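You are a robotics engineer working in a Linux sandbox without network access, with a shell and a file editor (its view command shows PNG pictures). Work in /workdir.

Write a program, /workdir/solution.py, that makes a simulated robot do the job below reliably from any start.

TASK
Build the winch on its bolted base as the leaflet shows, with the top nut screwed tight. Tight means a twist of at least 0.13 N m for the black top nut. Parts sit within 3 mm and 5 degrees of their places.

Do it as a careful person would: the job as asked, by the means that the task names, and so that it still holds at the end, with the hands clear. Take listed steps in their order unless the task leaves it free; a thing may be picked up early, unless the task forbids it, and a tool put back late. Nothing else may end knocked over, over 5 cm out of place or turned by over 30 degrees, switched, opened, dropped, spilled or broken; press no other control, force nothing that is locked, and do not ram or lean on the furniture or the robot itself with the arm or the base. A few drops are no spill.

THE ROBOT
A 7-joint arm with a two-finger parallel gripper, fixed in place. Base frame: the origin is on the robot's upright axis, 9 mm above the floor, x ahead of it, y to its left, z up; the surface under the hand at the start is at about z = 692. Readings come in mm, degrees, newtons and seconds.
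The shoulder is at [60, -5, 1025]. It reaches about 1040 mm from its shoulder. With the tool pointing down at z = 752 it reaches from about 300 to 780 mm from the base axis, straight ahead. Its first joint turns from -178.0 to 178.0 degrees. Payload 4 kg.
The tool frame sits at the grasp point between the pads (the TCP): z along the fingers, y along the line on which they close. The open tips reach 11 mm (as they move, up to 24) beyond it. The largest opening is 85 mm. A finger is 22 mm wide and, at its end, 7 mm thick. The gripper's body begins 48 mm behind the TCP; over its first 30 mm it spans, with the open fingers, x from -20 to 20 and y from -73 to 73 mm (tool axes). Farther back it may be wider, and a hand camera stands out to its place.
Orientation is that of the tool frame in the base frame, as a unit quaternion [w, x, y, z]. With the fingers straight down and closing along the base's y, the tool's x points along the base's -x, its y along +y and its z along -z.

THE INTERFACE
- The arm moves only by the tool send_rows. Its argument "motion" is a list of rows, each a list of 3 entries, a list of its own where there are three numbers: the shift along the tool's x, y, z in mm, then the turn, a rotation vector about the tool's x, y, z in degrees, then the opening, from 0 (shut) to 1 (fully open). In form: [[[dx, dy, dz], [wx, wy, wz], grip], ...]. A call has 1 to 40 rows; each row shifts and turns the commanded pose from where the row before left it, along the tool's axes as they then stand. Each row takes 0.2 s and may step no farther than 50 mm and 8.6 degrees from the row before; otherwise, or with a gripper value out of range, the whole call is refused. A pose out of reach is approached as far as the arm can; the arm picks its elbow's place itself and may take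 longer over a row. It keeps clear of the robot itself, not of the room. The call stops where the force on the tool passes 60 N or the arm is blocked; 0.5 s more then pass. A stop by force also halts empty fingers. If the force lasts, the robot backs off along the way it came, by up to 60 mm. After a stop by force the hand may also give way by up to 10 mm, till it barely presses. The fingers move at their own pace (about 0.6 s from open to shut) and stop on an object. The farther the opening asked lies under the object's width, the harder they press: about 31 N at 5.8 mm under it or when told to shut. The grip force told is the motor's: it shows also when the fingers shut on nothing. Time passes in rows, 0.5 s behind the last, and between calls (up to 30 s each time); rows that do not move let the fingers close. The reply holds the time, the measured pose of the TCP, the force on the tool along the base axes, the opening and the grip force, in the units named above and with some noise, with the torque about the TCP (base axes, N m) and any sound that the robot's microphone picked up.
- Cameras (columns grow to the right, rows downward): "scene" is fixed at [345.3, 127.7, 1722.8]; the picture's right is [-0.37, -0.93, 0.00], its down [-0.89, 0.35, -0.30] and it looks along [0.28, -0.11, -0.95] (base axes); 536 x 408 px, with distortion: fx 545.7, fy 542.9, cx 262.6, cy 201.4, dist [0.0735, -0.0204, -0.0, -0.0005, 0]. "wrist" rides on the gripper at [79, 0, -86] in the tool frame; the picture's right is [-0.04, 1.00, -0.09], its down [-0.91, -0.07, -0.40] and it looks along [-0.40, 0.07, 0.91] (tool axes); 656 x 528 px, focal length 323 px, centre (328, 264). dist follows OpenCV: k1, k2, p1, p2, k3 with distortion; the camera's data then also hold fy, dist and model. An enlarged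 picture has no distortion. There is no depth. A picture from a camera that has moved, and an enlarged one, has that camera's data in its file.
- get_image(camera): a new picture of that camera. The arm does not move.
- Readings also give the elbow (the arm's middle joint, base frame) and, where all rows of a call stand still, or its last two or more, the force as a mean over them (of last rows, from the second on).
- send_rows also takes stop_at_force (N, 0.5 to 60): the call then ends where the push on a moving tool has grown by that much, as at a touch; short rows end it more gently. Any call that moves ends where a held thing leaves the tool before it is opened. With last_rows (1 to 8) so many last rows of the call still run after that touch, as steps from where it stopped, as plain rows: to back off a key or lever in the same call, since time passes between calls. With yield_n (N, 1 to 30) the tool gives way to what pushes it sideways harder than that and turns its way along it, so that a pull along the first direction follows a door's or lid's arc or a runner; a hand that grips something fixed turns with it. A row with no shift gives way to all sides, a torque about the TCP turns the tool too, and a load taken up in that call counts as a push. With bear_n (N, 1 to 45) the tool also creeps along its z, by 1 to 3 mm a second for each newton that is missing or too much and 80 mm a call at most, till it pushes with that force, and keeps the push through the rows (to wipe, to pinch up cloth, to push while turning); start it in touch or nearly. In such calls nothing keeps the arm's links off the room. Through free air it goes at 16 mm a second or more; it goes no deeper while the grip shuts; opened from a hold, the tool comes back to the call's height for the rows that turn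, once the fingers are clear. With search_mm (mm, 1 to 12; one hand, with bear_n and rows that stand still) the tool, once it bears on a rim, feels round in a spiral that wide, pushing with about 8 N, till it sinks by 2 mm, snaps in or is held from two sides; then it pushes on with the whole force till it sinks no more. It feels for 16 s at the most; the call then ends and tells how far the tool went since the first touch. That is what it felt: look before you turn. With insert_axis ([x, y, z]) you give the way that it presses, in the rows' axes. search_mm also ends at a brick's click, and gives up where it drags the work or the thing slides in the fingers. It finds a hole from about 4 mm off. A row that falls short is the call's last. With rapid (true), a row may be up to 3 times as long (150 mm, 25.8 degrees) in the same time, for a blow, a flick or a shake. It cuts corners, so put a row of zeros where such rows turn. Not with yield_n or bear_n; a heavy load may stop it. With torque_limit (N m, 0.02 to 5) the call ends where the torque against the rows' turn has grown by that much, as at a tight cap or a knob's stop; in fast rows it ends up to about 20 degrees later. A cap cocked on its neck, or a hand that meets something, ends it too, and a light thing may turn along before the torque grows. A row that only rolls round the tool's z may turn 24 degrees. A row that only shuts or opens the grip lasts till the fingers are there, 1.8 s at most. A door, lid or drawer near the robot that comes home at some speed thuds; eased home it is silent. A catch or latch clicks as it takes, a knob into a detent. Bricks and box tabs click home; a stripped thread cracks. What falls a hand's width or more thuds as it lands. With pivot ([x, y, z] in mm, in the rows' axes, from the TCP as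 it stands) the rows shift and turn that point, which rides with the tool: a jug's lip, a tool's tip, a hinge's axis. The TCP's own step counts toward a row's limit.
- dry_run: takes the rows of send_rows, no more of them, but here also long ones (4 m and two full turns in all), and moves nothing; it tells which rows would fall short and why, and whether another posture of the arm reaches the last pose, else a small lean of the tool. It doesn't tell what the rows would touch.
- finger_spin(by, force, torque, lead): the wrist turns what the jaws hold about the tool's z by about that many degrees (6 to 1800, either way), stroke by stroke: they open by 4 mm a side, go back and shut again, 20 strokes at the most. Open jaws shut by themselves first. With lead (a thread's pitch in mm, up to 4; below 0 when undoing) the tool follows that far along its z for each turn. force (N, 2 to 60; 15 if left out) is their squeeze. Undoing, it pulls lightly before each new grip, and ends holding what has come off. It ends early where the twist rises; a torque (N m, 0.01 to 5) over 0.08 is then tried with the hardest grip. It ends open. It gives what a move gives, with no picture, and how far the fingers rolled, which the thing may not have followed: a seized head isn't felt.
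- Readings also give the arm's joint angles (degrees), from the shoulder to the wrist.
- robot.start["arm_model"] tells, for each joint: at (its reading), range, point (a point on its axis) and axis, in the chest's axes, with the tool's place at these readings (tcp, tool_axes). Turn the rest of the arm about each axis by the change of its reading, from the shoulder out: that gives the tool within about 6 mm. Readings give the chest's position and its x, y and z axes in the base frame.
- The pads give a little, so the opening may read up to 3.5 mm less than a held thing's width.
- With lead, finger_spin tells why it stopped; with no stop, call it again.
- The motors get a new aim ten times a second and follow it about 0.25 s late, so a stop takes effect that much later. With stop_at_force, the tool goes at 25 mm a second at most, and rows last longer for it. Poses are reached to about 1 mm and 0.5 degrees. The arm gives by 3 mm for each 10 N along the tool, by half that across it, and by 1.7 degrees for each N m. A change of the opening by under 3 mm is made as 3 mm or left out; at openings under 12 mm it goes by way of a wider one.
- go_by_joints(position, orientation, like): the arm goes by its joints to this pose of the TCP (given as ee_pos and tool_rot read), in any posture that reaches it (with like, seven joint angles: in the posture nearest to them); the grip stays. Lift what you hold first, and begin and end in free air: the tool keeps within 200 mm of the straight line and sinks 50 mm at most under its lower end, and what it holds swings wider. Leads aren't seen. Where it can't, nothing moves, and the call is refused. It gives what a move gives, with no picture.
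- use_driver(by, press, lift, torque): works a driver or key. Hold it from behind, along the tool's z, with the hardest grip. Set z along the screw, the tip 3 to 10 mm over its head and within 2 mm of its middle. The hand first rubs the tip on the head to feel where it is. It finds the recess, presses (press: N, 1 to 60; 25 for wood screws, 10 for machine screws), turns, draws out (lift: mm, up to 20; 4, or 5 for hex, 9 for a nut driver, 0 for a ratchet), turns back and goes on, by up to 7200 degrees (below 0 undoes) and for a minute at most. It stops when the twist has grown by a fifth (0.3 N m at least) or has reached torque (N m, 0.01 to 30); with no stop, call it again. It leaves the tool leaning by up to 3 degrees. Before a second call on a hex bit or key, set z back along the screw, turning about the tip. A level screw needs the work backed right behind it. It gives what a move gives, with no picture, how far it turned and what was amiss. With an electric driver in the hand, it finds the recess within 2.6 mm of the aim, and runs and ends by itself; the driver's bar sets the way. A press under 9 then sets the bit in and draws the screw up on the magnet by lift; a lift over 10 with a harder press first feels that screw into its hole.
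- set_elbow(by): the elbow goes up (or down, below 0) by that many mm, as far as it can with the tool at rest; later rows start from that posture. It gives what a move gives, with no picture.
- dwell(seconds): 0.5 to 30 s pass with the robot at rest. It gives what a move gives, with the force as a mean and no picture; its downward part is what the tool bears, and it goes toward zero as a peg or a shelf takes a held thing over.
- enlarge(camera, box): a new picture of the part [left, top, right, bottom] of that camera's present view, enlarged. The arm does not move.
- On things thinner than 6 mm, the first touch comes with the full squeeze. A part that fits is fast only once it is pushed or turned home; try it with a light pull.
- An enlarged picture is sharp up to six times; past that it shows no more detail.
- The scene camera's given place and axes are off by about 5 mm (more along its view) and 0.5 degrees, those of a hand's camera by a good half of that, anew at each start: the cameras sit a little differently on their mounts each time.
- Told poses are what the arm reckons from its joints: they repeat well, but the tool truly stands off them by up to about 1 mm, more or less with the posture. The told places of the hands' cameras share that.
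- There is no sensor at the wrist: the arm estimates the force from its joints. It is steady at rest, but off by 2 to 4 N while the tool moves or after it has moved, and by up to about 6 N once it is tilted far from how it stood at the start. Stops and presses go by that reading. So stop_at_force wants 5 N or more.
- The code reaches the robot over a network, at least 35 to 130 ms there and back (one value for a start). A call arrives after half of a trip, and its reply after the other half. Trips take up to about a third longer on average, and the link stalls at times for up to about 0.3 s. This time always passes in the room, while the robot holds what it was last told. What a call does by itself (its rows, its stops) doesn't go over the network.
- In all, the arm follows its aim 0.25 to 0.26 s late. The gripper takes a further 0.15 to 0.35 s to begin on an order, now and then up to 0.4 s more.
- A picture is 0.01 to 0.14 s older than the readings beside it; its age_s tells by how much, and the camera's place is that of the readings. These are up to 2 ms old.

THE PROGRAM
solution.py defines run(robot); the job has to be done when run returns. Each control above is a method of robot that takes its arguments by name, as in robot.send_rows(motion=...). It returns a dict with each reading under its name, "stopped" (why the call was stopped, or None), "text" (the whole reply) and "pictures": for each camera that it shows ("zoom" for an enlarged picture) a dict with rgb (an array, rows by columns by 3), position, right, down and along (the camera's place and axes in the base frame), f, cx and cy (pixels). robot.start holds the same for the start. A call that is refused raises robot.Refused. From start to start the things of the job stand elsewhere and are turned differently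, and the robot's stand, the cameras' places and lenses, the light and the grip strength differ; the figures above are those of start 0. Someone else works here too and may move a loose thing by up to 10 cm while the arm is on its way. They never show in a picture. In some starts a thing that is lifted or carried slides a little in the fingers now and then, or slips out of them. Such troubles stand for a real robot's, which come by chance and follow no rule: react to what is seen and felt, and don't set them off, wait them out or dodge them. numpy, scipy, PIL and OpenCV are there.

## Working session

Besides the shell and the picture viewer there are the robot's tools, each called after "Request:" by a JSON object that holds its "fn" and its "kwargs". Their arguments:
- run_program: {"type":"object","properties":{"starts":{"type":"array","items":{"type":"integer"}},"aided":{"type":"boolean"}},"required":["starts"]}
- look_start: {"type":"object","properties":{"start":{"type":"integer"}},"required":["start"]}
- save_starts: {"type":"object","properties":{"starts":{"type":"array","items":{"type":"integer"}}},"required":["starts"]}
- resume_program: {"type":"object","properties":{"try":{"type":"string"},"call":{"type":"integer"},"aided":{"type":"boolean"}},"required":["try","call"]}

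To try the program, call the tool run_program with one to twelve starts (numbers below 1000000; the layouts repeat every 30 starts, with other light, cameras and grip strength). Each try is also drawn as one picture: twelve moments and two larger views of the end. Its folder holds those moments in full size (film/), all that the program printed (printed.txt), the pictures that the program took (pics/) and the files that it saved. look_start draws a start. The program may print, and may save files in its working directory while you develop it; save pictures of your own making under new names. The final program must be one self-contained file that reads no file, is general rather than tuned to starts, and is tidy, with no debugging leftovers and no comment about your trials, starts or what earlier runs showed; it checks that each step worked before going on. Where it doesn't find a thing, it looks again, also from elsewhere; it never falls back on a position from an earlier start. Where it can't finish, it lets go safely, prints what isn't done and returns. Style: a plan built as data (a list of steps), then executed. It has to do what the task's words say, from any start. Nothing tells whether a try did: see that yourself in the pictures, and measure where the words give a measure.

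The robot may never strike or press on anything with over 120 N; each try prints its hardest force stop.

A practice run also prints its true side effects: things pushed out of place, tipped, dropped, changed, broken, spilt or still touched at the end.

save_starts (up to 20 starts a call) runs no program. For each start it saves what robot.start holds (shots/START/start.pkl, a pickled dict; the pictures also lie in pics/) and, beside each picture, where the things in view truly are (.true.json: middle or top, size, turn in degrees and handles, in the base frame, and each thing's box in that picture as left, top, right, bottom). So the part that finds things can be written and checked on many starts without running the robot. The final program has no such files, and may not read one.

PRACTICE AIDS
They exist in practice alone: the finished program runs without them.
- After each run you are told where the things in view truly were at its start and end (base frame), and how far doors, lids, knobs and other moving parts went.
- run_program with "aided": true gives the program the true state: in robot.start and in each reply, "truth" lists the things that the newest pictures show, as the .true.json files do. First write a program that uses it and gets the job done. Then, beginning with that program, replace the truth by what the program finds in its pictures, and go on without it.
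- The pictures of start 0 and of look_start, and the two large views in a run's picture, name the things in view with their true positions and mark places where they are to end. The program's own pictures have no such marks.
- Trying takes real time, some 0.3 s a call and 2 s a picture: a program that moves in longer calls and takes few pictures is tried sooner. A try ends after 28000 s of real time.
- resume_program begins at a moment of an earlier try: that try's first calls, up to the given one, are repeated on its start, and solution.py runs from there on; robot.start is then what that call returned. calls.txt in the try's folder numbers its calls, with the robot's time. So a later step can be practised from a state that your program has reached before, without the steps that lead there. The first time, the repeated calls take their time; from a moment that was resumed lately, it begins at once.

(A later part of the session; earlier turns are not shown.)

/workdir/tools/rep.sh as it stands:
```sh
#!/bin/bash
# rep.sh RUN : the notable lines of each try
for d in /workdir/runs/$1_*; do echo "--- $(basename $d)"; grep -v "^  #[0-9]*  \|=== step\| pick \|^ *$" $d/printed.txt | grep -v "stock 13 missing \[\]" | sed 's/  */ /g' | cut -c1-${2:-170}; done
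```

```bash
cd /workdir && wc -l src/parts/*.py && tools/rep.sh 015 | head -150
```

```text
  106 src/parts/00_head.py
  101 src/parts/10_hand.py
  176 src/parts/20_shapes.py
  270 src/parts/30_vision.py
  271 src/parts/35_find.py
   55 src/parts/40_arm.py
  239 src/parts/50_bench.py
  122 src/parts/60_grasp.py
  274 src/parts/70_steps.py
 1614 total
--- 015_start1
 #60 base [-6.000e-01 -5.055e+02 6.996e+02] [0.879 0.879 0.976] yaw 175.4
The winch is built and its top nut is tight.
real 659 s, cpu 125 s 
--- 015_start3
 #56 base [568.3 -20.5 846.4] [1.145 1.145 1.051] yaw -101.8
put a gear on the right pin: the brass gear can't be made out in the fingers
put a gear on the right pin: the brass gear can't be made out in the fingers
 #168 ['stopped in row 13: the held thing left the tool; the commanded pose is now the measured one']
put on the thrust washer: the hand didn't arrive: stopped in row 13: the held thing left the tool; the commanded pose is now the measured one
 #207 stock 10 missing []
The winch is built and its top nut is tight.
real 696 s, cpu 102 s 
--- 015_start4
 #59 base [602.3 134. 700.4] [0.964 0.964 0.964] yaw -76.4
 #348 ['out of reach, approached as far as the arm can: row 9 (row 9: joint 7 at its end (1 is at the shoulder); short by 12.0 mm and 3.0 degrees)']
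put on the feeder arm: the hand didn't arrive: the arm fell short
 #374 ['stopped in row 5: the held thing left the tool; the commanded pose is now the measured one']
put on the feeder arm: the feeder arm isn't in the fingers
 #420 stock 3 missing []
 #427 park feeder arm
put on the feeder arm: the feeder arm is in the way and can't be moved
 #473 stock 3 missing []
 #480 park feeder arm
put on the feeder arm: the feeder arm is in the way and can't be moved
 #526 stock 3 missing []
 #533 park feeder arm
put on the feeder arm: the feeder arm is in the way and can't be moved
 #580 stock 3 missing []
 #587 park feeder arm
put on the feeder arm: the feeder arm is in the way and can't be moved
Not done: put on the feeder arm; start the top nut; screw the top nut tight; put in the spindle; take the hand clear
real 767 s, cpu 144 s 
--- 015_start5
 #60 base [637.8 12.4 665.4] [1.014 1.014 0.932] yaw -90.9
 #66 park feeder arm
 #116 moved []
 #149 stock 12 missing []
The winch is built and its top nut is tight.
real 715 s, cpu 110 s 
```

```bash
cd /workdir && cat runs/015_start4/printed.txt | cut -c1-220 | tail -120
```

```text
  #100   held [ 0.7 -0.1 -0. ] [-0.  -0.  -6.8]
  #103   lower [ 0.2  0.2 -0.5] [0.5 0.3 3.9] gap -0.6 
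  #109   fit brass gear [0.81 0.82 0.82 0.82] 1 [610.5, 99.5, 718.8] lean 0.0
  #109   seat [-0.3 -0.1  0. ] lean 0.0 yaw 1.2
  #109 === step 3 put on the thrust washer attempt 0
  #114   fit hrust washer [0.93 0.93 0.94 0.93] 0 [594.9, -7.6, 718.7] lean 0.0
  #114 pick white thrust washer cost 1.7 tilt 35 twist 1 spare 14
  #120   before [0.01 0.15 0.  ] support 0.97
  #126   fit hrust washer [0.86 0.83 0.85 0.87] 0 [601.9, 133.6, 822.9] lean 0.1
  #126   held [-0.2 -0.3 -1. ] [ 0. -0. -0.]
  #129   lower [-0.2  0.  -0.3] [0.4 1.1 2.6] gap -0.4 
  #136   fit hrust washer [0.82 0.82 0.84 0.84] 0 [602.5, 134.0, 731.1] lean 0.0
  #136   seat [ 0.1  0.2 -0.3] lean 0.0 yaw 0.0
  #136 === step 4 put on the lower bearing attempt 0
  #141   fit ller bearing [0.98 0.98 0.97 0.97] 0 [356.5, 297.3, 700.4] lean 0.0
  #141 pick roller bearing cost 1.4 tilt 35 twist 31 spare 14
  #146   before [0.55 0.02 0.  ] support 0.92
  #151   fit ller bearing [0.98 0.99 0.99 0.93] 1 [602.0, 133.2, 821.8] lean 0.2
  #151   held [ 0.1 -0.2 -1.5] [ 0. -0. -0.]
  #154   lower [ 0.5  0.1 -0.7] [-1.8  0.9  2.8] gap -0.5 
  #161   fit ller bearing [0.97 0.97 0.97 0.96] 0 [602.2, 134.0, 735.0] lean 0.0
  #161   seat [ 0.1 -0.   0.4] lean 0.0 yaw 0.0
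  #161 === step 5 put on the spacer attempt 0
  #166   fit blue spacer [0.99 0.99 0.98 0.98] 0 [421.1, 290.8, 700.4] lean 0.0
  #166 pick blue spacer cost 1.2 tilt 35 twist 6 spare 14
  #171   before [ 0.02 -0.15  0.  ] support 0.97
  #176   fit blue spacer [0.96 0.97 0.97 0.97] 1 [601.6, 132.3, 822.6] lean 0.2
  #176   held [ 0.2 -0.4  0.2] [-0.  0.  0.]
  #179   lower [ 0.4 -0.3  0.3] [ 1.4 -0.1  5.7] gap 0.3 
  #185   fit blue spacer [0.98 0.98 0.99 0.99] 0 [602.4, 134.2, 749.0] lean 0.0
  #185   seat [-0.1  0.2 -0.2] lean 0.0 yaw 0.0
  #185 === step 6 put on the upper bearing attempt 0
  #190   fit ller bearing [0.95 0.95 0.96 0.96] 0 [842.9, 7.0, 700.5] lean 0.0
  #190 pick roller bearing cost 6.2 tilt 50 twist 45 spare 9
  #196   before [ 0.18 -0.16  0.  ] support 0.87
  #202   fit ller bearing [0.94 0.93 0.97 0.98] 0 [605.0, 135.4, 822.7] lean 0.2
  #202   held [ 0.8 -0.1 -1.1] [ 0. -0.  0.]
  #205   lower [ 0.2 -0.1 -0.5] [2.7 2.4 4.7] gap -1.2 
  #213   fit ller bearing [0.96 0.96 0.94 0.95] 0 [602.6, 134.1, 757.6] lean 0.0
  #213   seat [ 0.1  0.4 -0.5] lean 0.0 yaw 0.0
  #213 === step 7 put on the drum attempt 0
  #220   fit winch drum [0.82 0.82 0.82 0.82] 0 [667.2, 322.0, 700.8] lean 0.0
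  #220 pick winch drum cost 0.2 tilt 0 twist -13 spare 14
  #226   before [-0.  0.  0.] support 0.73
  #232   fit winch drum [0.66 0.66 0.65 0.65] 0 [602.8, 133.2, 822.9] lean 0.1
  #232   held [-0.2 -0.   0. ] [ 0. -0. -0.]
  #235   lower [-0.2  0.3  0.4] [ 1.  -0.3  3.2] gap -0.9 
  #243   fit winch drum [0.83 0.83 0.83 0.83] 1 [602.0, 134.3, 720.1] lean 0.0
  #243   seat [-0.3 -0.2 -0.1] lean 0.0 yaw 0.0
  #243 === step 8 put on the lower jaw attempt 0
  #250   fit ck lower jaw [0.82 0.82 0.82 0.82] 0 [704.6, -65.1, 700.4] lean 0.0
  #250 pick black lower jaw cost 0.0 tilt 0 twist 6 spare 14
  #256   before [-0.03  0.03  0.  ] support 0.81
  #262   fit ck lower jaw [0.79 0.79 0.8  0.8 ] 0 [602.4, 134.3, 824.0] lean 0.3
  #262   held [-0.3 -0.2 -0.1] [-0. -0. -0.]
  #265   lower [ 0.1  0.1 -0.2] [-0.8 -0.6  4.4] gap -0.4 
  #273   fit ck lower jaw [0.78 0.78 0.78 0.78] 0 [602.8, 134.2, 774.7] lean 0.0
  #273   seat [-0.1  0.6 -0. ] lean 0.0 yaw 0.0
  #273 === step 9 put on the stripper ring attempt 0
  #280   fit tripper ring [0.82 0.82 0.83 0.83] 0 [733.4, -137.4, 700.4] lean 0.0
  #280 pick red stripper ring cost 0.0 tilt 0 twist -3 spare 14
  #286   before [-0.15  0.1   0.  ] support 0.83
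  #292   fit tripper ring [0.72 0.71 0.74 0.74] 0 [603.4, 134.1, 824.5] lean 0.0
  #292   held [ 0.2 -0.4  1.2] [ 0.  0. -0.]
  #295   lower [0.7 0.8 1. ] [-1.2 -0.3  6.7] gap -1.2 
  #303   fit tripper ring [0.87 0.88 0.88 0.88] 1 [602.6, 134.8, 778.0] lean 0.0
  #303   seat [-0.6  0.5  0. ] lean 0.0 yaw 0.0
  #303 === step 10 put on the upper jaw attempt 0
  #310   fit er upper jaw [0.88 0.88 0.88 0.88] 0 [583.5, 409.1, 700.4] lean 0.0
  #310 pick silver upper jaw cost 0.0 tilt -0 twist 7 spare 14
  #316   before [ 0.02 -0.17  0.  ] support 0.79
  #322   fit er upper jaw [0.69 0.69 0.72 0.72] 0 [603.5, 133.8, 821.9] lean 0.4
  #322   held [ 0.3 -0.2  0.5] [ 0. -0.  0.]
  #325   lower [-0.3  0.2  0.4] [0.2 0.  3.6] gap -0.1 
  #333   fit er upper jaw [0.83 0.84 0.82 0.82] 1 [602.4, 134.5, 787.7] lean 0.0
  #333   seat [-0.4  0.3 -0.1] lean 0.0 yaw 0.0
  #333 === step 11 put on the feeder arm attempt 0
  #338   fit feeder arm [0.82 0.82] 0 [506.2, -143.9, 706.3] lean 17.4
  #338 pick feeder arm cost 1.2 tilt -17 twist 26 spare 14
  #344   before [ 0.03 -0.3   0.  ] support 0.87
  #348 ['out of reach, approached as far as the arm can: row 9 (row 9: joint 7 at its end (1 is at the shoulder); short by 12.0 mm and 3.0 degrees)']
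put on the feeder arm: the hand didn't arrive: the arm fell short
  #351   fit feeder arm [0.74 0.74 0.73 0.73] 1 [525.7, 310.6, 722.9] lean 17.9
  #351   held [-1.  -0.5  0.1] [-0.2 -0.2 -0.9]
  #354   lower [0.4 0.8 0.6] [-0.4 -0.4  2.8] gap -1.3 
  #358 === step 11 put on the feeder arm attempt 1
  #365   fit feeder arm [0.8 0.8] 0 [528.2, 312.3, 705.9] lean 16.7
  #365 pick feeder arm cost 1.6 tilt -16 twist -4 spare 14
  #371   before [-0.31 -0.45 -0.  ] support 0.80
  #374 ['stopped in row 5: the held thing left the tool; the commanded pose is now the measured one']
put on the feeder arm: the feeder arm isn't in the fingers
  #376 === step 11 put on the feeder arm attempt 2
  #382   fit feeder arm [0.43 0.41 0.68 0.4 ] 2 [602.2, 134.6, 792.5] lean 0.3
  #382   seat [-0.5  0.  -6.3] lean 0.3 yaw 174.3
  #420 stock 3 missing []
  #427   fit feeder arm [0.55 0.37 0.59 0.58] 0 [602.4, 134.5, 791.8] lean 0.0
  #427 park feeder arm
  #433   fit feeder arm [0.58 0.59 0.54 0.57] 1 [602.5, 134.3, 791.7] lean 0.0
put on the feeder arm: the feeder arm is in the way and can't be moved
  #435 === step 11 put on the feeder arm attempt 3
  #473 stock 3 missing []
  #480   fit feeder arm [0.59 0.59 0.48 0.5 ] 0 [602.4, 134.4, 791.5] lean 0.0
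  #480 park feeder arm
  #486   fit feeder arm [0.59 0.59 0.59 0.6 ] 0 [602.5, 134.4, 792.1] lean 0.0
put on the feeder arm: the feeder arm is in the way and can't be moved
  #488 === step 11 put on the feeder arm attempt 4
  #526 stock 3 missing []
  #533   fit feeder arm [0.55 0.55 0.59 0.59] 0 [602.2, 134.4, 792.3] lean 0.0
  #533 park feeder arm
  #540   fit feeder arm [0.34 0.34 0.48 0.51] 3 [602.4, 134.3, 791.2] lean 2.8
put on the feeder arm: the feeder arm is in the way and can't be moved
  #542 === step 11 put on the feeder arm attempt 5
  #580 stock 3 missing []
  #587   fit feeder arm [0.59 0.58 0.61 0.61] 0 [602.3, 134.3, 792.6] lean 0.0
  #587 park feeder arm
  #594   fit feeder arm [0.6  0.6  0.57 0.57] 0 [602.1, 134.6, 791.9] lean 0.0
put on the feeder arm: the feeder arm is in the way and can't be moved
Not done: put on the feeder arm; start the top nut; screw the top nut tight; put in the spindle; take the hand clear
                                                                                                                                                                                                                            
real 767 s, cpu 144 s 
```

```bash
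cd /workdir && cat src/parts/00_head.py src/parts/10_hand.py src/parts/20_shapes.py
```

```text
"""Builds the sheet winch on its bolted base, in the order of the leaflet.

Lengths are in mm and angles in degrees. The things are found by fitting their shapes to the
edges in pictures of the hand camera, which is first calibrated on the top of the winch's post.
"""
from collections import namedtuple
from functools import cached_property, lru_cache, partial
from itertools import cycle, product, takewhile

import cv2
import numpy as np
from scipy import ndimage
from scipy.spatial.transform import Rotation


class Trouble(Exception):
    """A step didn't work; it may be tried again."""


# ---------------------------------------------------------------- geometry

UP = np.array([0.0, 0.0, 1.0])


def turn(vector):
    return Rotation.from_rotvec(vector, degrees=True).as_matrix()


def turn_vector(matrix):
    return Rotation.from_matrix(matrix).as_rotvec(degrees=True)


def wrap(angle):
    return (angle + 180.0) % 360.0 - 180.0


def heading(vector):
    return float(np.degrees(np.arctan2(vector[1], vector[0])))


def polar(radius, angle, z=0.0):
    return np.array([radius * np.cos(np.radians(angle)), radius * np.sin(np.radians(angle)), z])


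def length(vectors):
    return np.linalg.norm(vectors, axis=-1)


def unit(vectors):
    return vectors / np.maximum(length(vectors), 1e-9)[..., None]


def angle_between(a, b):
    return float(np.degrees(np.arccos(np.clip(unit(a) @ unit(b), -1, 1))))


def swing(a, b):
    """The smallest turn that takes direction a to direction b."""
    return turn(unit(np.cross(a, b)) * angle_between(a, b))


def steps(reach, step):
    """Evenly spaced values from -reach to reach, with zero among them."""
    count = int(np.ceil(reach / step))
    return np.arange(-count, count + 1) * float(step)


def grid(*axes):
    return np.stack(np.meshgrid(*axes, indexing="ij"), -1).reshape(-1, len(axes))


def pointing_down(yaw, tilt=0.0):
    """Tool axes with the camera's side toward yaw and the fingers tipped that way by tilt."""
    return turn([0, 0, yaw]) @ np.diag([1.0, -1.0, -1.0]) @ turn([0, tilt, 0])


class Pose:
    """A place p and axes R."""

    def __init__(self, p, R=None):
        self.p = np.array(p, float)
        self.R = np.eye(3) if R is None else np.array(R, float)

    def __matmul__(self, other):
        return Pose(self.apply(other.p), self.R @ other.R)

    def apply(self, points):
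        return np.asarray(points) @ self.R.T + self.p

    def inverse(self):
        return Pose(-self.R.T @ self.p, self.R.T)

    def shifted(self, by):
        return Pose(self.p + by, self.R)

    def at_height(self, z):
        return Pose([self.p[0], self.p[1], z], self.R)

    @property
    def yaw(self):
        return heading(self.R[:, 0])

    @property
    def lean(self):
        return angle_between(self.R[:, 2], UP)


# ---------------------------------------------------------------- the robot's own shape

FULL_GAP = 85.0
PAD_HALF_WIDTH = 11.0
SHOULDER = np.array([60.0, 0.0, 1025.0])
UPPER_ARM, FOREARM, WRIST_TO_TCP = 420.8, 314.4, 309.5


def tip_reach(gap):
    """How far the finger tips stand beyond the TCP at this opening."""
    return 24.3 - 57.15 + np.sqrt(57.15 ** 2 - (gap / 2 - 5.2) ** 2)


def wedge(near, far):
    """The corners of a block between two rectangles, each given as (x0, x1, y0, y1, z)."""
    return np.array([[[[x, y, face[4]] for y in face[2:4]] for x in face[:2]] for face in (near, far)], float)


def finger_blocks(gap):
    half, tip = gap / 2, tip_reach(gap)
    knuckle = (-15, 15, half - 2, half + 32, tip - 47)
    link = (-20, 20, half * 0.75 - 2, half + 34, tip - 57)
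    finger = [wedge((-11, 11, half, half + 7.5, tip), (-11, 11, half, half + 7.5, tip - 38)),
              wedge((-8, 8, half + 7, half + 13, tip - 5.5), (-8, 8, half + 7, half + 14, tip - 38)),
              wedge((-15, 15, half, half + 16, tip - 38), knuckle),
              wedge(knuckle, link),
              wedge(link, (-20, 20, 6, 72, -85))]
    palm = wedge((-15, 15, -24, 24, -48), (-15, 15, -42, 42, -85))
    return finger + [block * [1, -1, 1] for block in finger] + [palm]


BODY_BLOCKS = [wedge((-15, 15, -72, 72, -85), (-15, 15, -72, 72, -100)),
               wedge((-38, 38, -38, 38, -100), (-44, 44, -44, 44, -310)),
               wedge((-53, -28, -18, 18, -85), (-53, -28, -18, 18, -122)),
               wedge((64, 104, -22, 22, -78), (38, 106, -22, 22, -120)),
               wedge((30, 82, -46, 46, -143), (30, 82, -46, 46, -168))]


def block_points(block, spacing):
    """Points all over the faces of a block."""
    ramps = []
    for axis in range(3):
        t = np.linspace(0, 1, int(length(np.diff(block, axis=axis)).max() / spacing) + 2)
        ramps.append(np.stack([1 - t, t], 1))
    points = np.einsum("ai,bj,ck,ijkx->abcx", *ramps, block)
    outside = np.ones(points.shape[:3], bool)
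    outside[1:-1, 1:-1, 1:-1] = False
    return points[outside]


@lru_cache(maxsize=None)
def hand_points(gap, spacing=3.0):
    """Points on the hand at this opening, in the tool frame; they lie closest on the finger tips."""
    fingers = [block_points(b, spacing * (1 if b[..., 2].max() > 0 else 2.3)) for b in finger_blocks(gap)]
    return np.concatenate(fingers + [block_points(b, 10 + spacing) for b in BODY_BLOCKS])


def arm_joints(tool):
    """The places of elbow and wrist with the elbow up, or None where the tool is out of reach."""
    wrist = tool.apply([0, 0, -WRIST_TO_TCP])
    span = length(wrist - SHOULDER)
    if not 265 < span < 722 or length(wrist[:2] - SHOULDER[:2]) < 200:
        return None
    along = unit(wrist - SHOULDER)
    run_out = (UPPER_ARM ** 2 - FOREARM ** 2 + span ** 2) / (2 * span)
    elbow = SHOULDER + along * run_out + unit(UP - along * along[2]) * np.sqrt(UPPER_ARM ** 2 - run_out ** 2)
    return (elbow, wrist) if angle_between(wrist - elbow, tool.R[:, 2]) < 110 else None


def azimuth(point):
    return heading(point[:2] - SHOULDER[:2])


def twist(tool):
    """The tool's yaw against the arm's direction; the last joint is mid-range at zero."""
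    return wrap(tool.yaw - azimuth(tool.p))


def way_out(tool):
    """The direction nearest to straight up in which the fingers slide clear of what is between them."""
    return unit(UP - tool.R[:, 1] * tool.R[2, 1])


def way(start, end, step=40.0):
    """Poses from start to end that go round the shoulder and keep the last joint in its range."""
    sweep = wrap(azimuth(end.p) - azimuth(start.p))
    spin = sweep + twist(end) - twist(start)
    first, last = (turn([0, 0, -pose.yaw]) @ pose.R for pose in (start, end))
    tip = turn_vector(first.T @ last)
    radii = [length(pose.p[:2] - SHOULDER[:2]) for pose in (start, end)]
    rise = end.p[2] - start.p[2]
    distance = length([np.radians(sweep) * max(radii), radii[1] - radii[0], rise])
    count = max(1, int(np.ceil(max(distance / step, (abs(spin) + length(tip)) / 7.5))))
    poses = []
    for t in np.arange(1, count + 1) / count:
        place = polar(radii[0] + t * (radii[1] - radii[0]), azimuth(start.p) + t * sweep, start.p[2] + t * rise)
        axes = turn([0, 0, start.yaw + t * spin]) @ first @ turn(t * tip)
        poses.append(Pose(place + SHOULDER * [1, 1, 0], axes))
    return poses



# ---------------------------------------------------------------- the things' shapes

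class Section:
    """A flat figure within closed outlines; tells the signed distance of points from it."""
    CELL, BORDER = 0.25, 20.0

    def __init__(self, outlines):
        corners = np.concatenate(outlines)
        self.origin = corners.min(0) - self.BORDER
        self.size = ((corners.max(0) + self.BORDER - self.origin) / self.CELL).astype(int)
        inside = np.zeros(self.size[::-1], np.uint8)
        cv2.fillPoly(inside, [np.rint((line - self.origin) / self.CELL).astype(np.int32) for line in outlines], 1)
        outer, inner = (cv2.distanceTransform(side, cv2.DIST_L2, 5) for side in (1 - inside, inside))
        self.field = (outer - inner) * self.CELL

    def distance(self, points):
        cells = np.rint((points - self.origin) / self.CELL).astype(int)
        within = np.clip(cells, 0, self.size - 1)
        return self.field[within[..., 1], within[..., 0]] + length(cells - within) * self.CELL


def circle(radius, count=48, start=0.0, end=360.0):
    angles = np.radians(np.linspace(start, end, count, endpoint=end - start < 360))
    return np.stack([np.cos(angles), np.sin(angles)], 1) * np.reshape(radius, (-1, 1))


def rectangle(x0, x1, half_width):
    return np.array([[x0, -half_width], [x1, -half_width], [x1, half_width], [x0, half_width]], float)


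def raised(points, z):
    return np.column_stack([points, np.broadcast_to(z, len(points))])


class Turned:
    """A profile of (radius, height) corners, turned about an upright axis."""

    def __init__(self, *profile, at=(0.0, 0.0)):
        self.profile = np.array(profile, float)
        self.at = np.array([at[0], at[1], 0.0])
        self.section = Section([self.profile])

    def distance(self, points):
        points = points - self.at
        return self.section.distance(np.stack([length(points[..., :2]), points[..., 2]], -1))

    def edges(self, eye):
        """Points and directions of the rims, and of the flanks' outlines as the eye sees them."""
        for radius, z in self.profile[self.profile[:, 0] > 0]:
            ring = circle(1.0, int(np.clip(radius * 4, 16, 72)))
            yield raised(ring * radius, z) + self.at, raised(ring[:, ::-1] * [-1, 1], 0.0)
        eye = eye - self.at
        for a, b in zip(self.profile, self.profile[1:]):
            if b[1] - a[1] > 10:
                grazing = (a[0] + (eye[2] - a[1]) * (b[0] - a[0]) / (b[1] - a[1])) / max(length(eye[:2]), 1e-6)
                line = np.linspace(a, b, int(length(b - a) / 3) + 2)[1:-1]
                for side in (-1, 1) if abs(grazing) < 0.9 else ():
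                    axes = np.array([polar(1.0, heading(eye) + side * np.degrees(np.arccos(grazing))), UP])
                    yield line @ axes + self.at, np.tile(unit(b - a) @ axes, (len(line), 1))


class Prism:
    """A flat figure, with or without holes, between two heights."""

    def __init__(self, bottom, top, *outlines):
        self.bottom, self.top, self.outlines = bottom, top, outlines
        self.section = Section(outlines)

    def distance(self, points):
        across = self.section.distance(points[..., :2])
        along = np.maximum(self.bottom - points[..., 2], points[..., 2] - self.top)
        return np.hypot(across.clip(0), along.clip(0)) + np.minimum(np.maximum(across, along), 0)

    def edges(self, _eye):
        """Points and directions of the upper and lower rims."""
        for outline in self.outlines:
            sides = np.roll(outline, -1, 0) - outline
            counts = np.clip(length(sides) / 1.5, 1, 30).astype(int)
            shares = np.concatenate([(np.arange(count) + 0.5) / count for count in counts])
            starts, sides = np.repeat(outline, counts, 0), np.repeat(sides, counts, 0)
            for z in (self.bottom, self.top):
                yield raised(starts + sides * shares[:, None], z), raised(unit(sides), 0.0)


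def tube(bore, radius, height):
    return Turned((bore, 0), (radius, 0), (radius, height), (bore, height))


def cog(teeth, root, tip):
    corners = [(root, -0.29), (tip, -0.13), (tip, 0.13), (root, 0.29)]
    return np.array([polar(r, (tooth + share) * 360 / teeth)[:2] for tooth in range(teeth) for r, share in corners])


# A kind of thing at its usual size; the whole set is scaled by what the base measures.
# face: radius and height of a circle on its top; colour: how that looks;
# grip: the width where it is held, and the least and greatest height of the pads' lower end.
Kind = namedtuple("Kind", "name pieces face colour grip", defaults=(None, None, None))

PLATE_TOP, DISC_TOP, POST_TOP, PIN_TOP, PIN_OFFSET = 11.0, 19.0, 116.0, 31.1, 37.2
DISC = Kind("disc", [Turned((0, PLATE_TOP), (62.7, PLATE_TOP), (62.7, 17), (60.8, DISC_TOP), (0, DISC_TOP))])
POST = Kind("post", [Turned((6.14, 33), (11.8, 33), (11.9, 114.3), (10.36, POST_TOP), (7.33, POST_TOP), (6.14, 114.45))])
PINS = [Turned((0, 17), (3.8, 17), (3.8, 30.1), (2.8, PIN_TOP), (0, PIN_TOP), at=(side * PIN_OFFSET, 0))
        for side in (-1, 1)]
CASTING = Kind("casting", [*DISC.pieces, *POST.pieces, *PINS, Turned((0, 17), (18.6, 17), (18.6, 32.2), (0, 32.2))])
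BASE = Kind("base", [*CASTING.pieces, Prism(0, PLATE_TOP, rectangle(-83, 83, 83)),
                     *(Turned((0, 17), (4.4, 19.2), (0, 21), at=polar(47.3, a)) for a in (60, 120, 240, 300))])
HOLDER = Kind("parts holder", [
    Prism(0, 11.8, rectangle(-112.3, 112.3, 34.1)),
    Turned((0, 9), (15, 9), (15, 18.3), (10.8, 18.3), (10.8, 23), (0, 23), at=(-78.6, 0)),
    Turned((0, 9), (14.5, 9), (14.5, 30), (10.8, 30), (10.8, 35.4), (0, 35.4), at=(-4.7, 0)),
    Turned((6.5, 9), (15.5, 9), (15.5, 39.5), (6.5, 39.5), at=(83.2, 0))])
LEAFLET = Kind("leaflet", [Prism(-215, 215, np.array([[0.0, 0.0], [250, 0], [150, 300]]))])

GEAR = Kind("brass gear", [Prism(0, 11.4, cog(16, 14.05, 16.7), circle(4.2, 24))], (10, 11.4), "yellow", (33.3, 2, 5))
WASHER = Kind("white thrust washer", [tube(12.3, 21.6, 3.6)], (17, 3.6), "bright", (43.2, -3.5, 1))
BEARING = Kind("roller bearing", [tube(12.4, 16.6, 15.3)], (14.5, 15.3), "dark", (33.2, 2, 7))
SPACER = Kind("blue spacer", [tube(12.2, 16.1, 9.2)], (14.2, 9.2), "blue", (32.2, 1.5, 3.5))
DRUM = Kind("winch drum", [Turned((56, 0), (59.8, 0), (59.8, 13.2), (56.9, 17), (28.5, 35), (29, 56.2), (17.1, 56.2),
                                  (17.1, 16), (56, 12))], (23, 56.2), "dark", (57.5, 40, 46))
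LOWER_JAW = Kind("black lower jaw", [Turned((12, 0), (37.2, 0), (37.2, 2), (21.6, 4), (21.6, 12.8), (20.6, 13.8),
                                            (12, 13.8))], (16.5, 13.8), "dark", (43.2, 6.5, 8))
RED_RING = Kind("red stripper ring", [tube(22.3, 26.5, 8.2)], (24.4, 8.2), "red", (53, 2, 4))
UPPER_JAW = Kind("silver upper jaw", [Turned((12, 0), (37.3, 0), (37.3, 2.5), (36.2, 4.3), (19.7, 4.3), (19.4, 11.2),
                                             (12, 11.3))], (16, 11.3), "bright", (39, 5.8, 7))
FEEDER = Kind("feeder arm", [
    Prism(0, 7, np.vstack([circle(19.5, 56, 25.5, 334.5), [[44.5, -8.4], [44.5, 8.4]]]), circle(12.1)),
    Prism(-19.3, 1, rectangle(40.5, 44.5, 8.4))], (16, 7), "bright", (39, 1.2, 3))
NUT = Kind("black top nut", [tube(12.9, 18.3, 12.2)], (15.6, 12.2), "dark", (36.6, 3, 6))
SPINDLE = Kind("winch spindle", [Turned((0, 0), (5.8, 0), (5.8, 58.5), (10.8, 58.5), (10.8, 76.2), (9.8, 77.2),
                                        (0, 77.2))], (8.5, 77.2), "bright", (21.6, 66.5, 70))


class Thing:
    """A thing of some kind at its pose, and at the scale of this winch."""

    def __init__(self, kind, pose, scale):
        self.kind, self.pose, self.scale = kind, pose, np.array(scale, float)

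    def at(self, pose):
        return Thing(self.kind, pose, self.scale)

    def place(self, points):
        return self.pose.apply(np.asarray(points) * self.scale)

    def own(self, points):
        return self.pose.inverse().apply(points) / self.scale

    def distance(self, points):
        points = self.own(points)
        return np.min([piece.distance(points) for piece in self.kind.pieces], 0) * self.scale.min()

    def edges(self, eye):
        """The edges' points and directions in the thing's own frame."""
        lines = [line for piece in self.kind.pieces for line in piece.edges(self.own(eye))]
        return [np.concatenate(half) for half in zip(*lines)]

    @cached_property
    def outline(self):
        return self.place(self.edges(self.place([1000, 0, 0]))[0])

    @cached_property
    def bounds(self):
        return self.outline.min(0), self.outline.max(0)

    @property
    def top(self):
        return self.place([0, 0, self.kind.face[1]])

    @property
    def width(self):
        return self.kind.grip[0] * self.scale[0]

    def face(self, above=0.5):
        return self.place(raised(circle(self.kind.face[0], 24), self.kind.face[1] + above))
```

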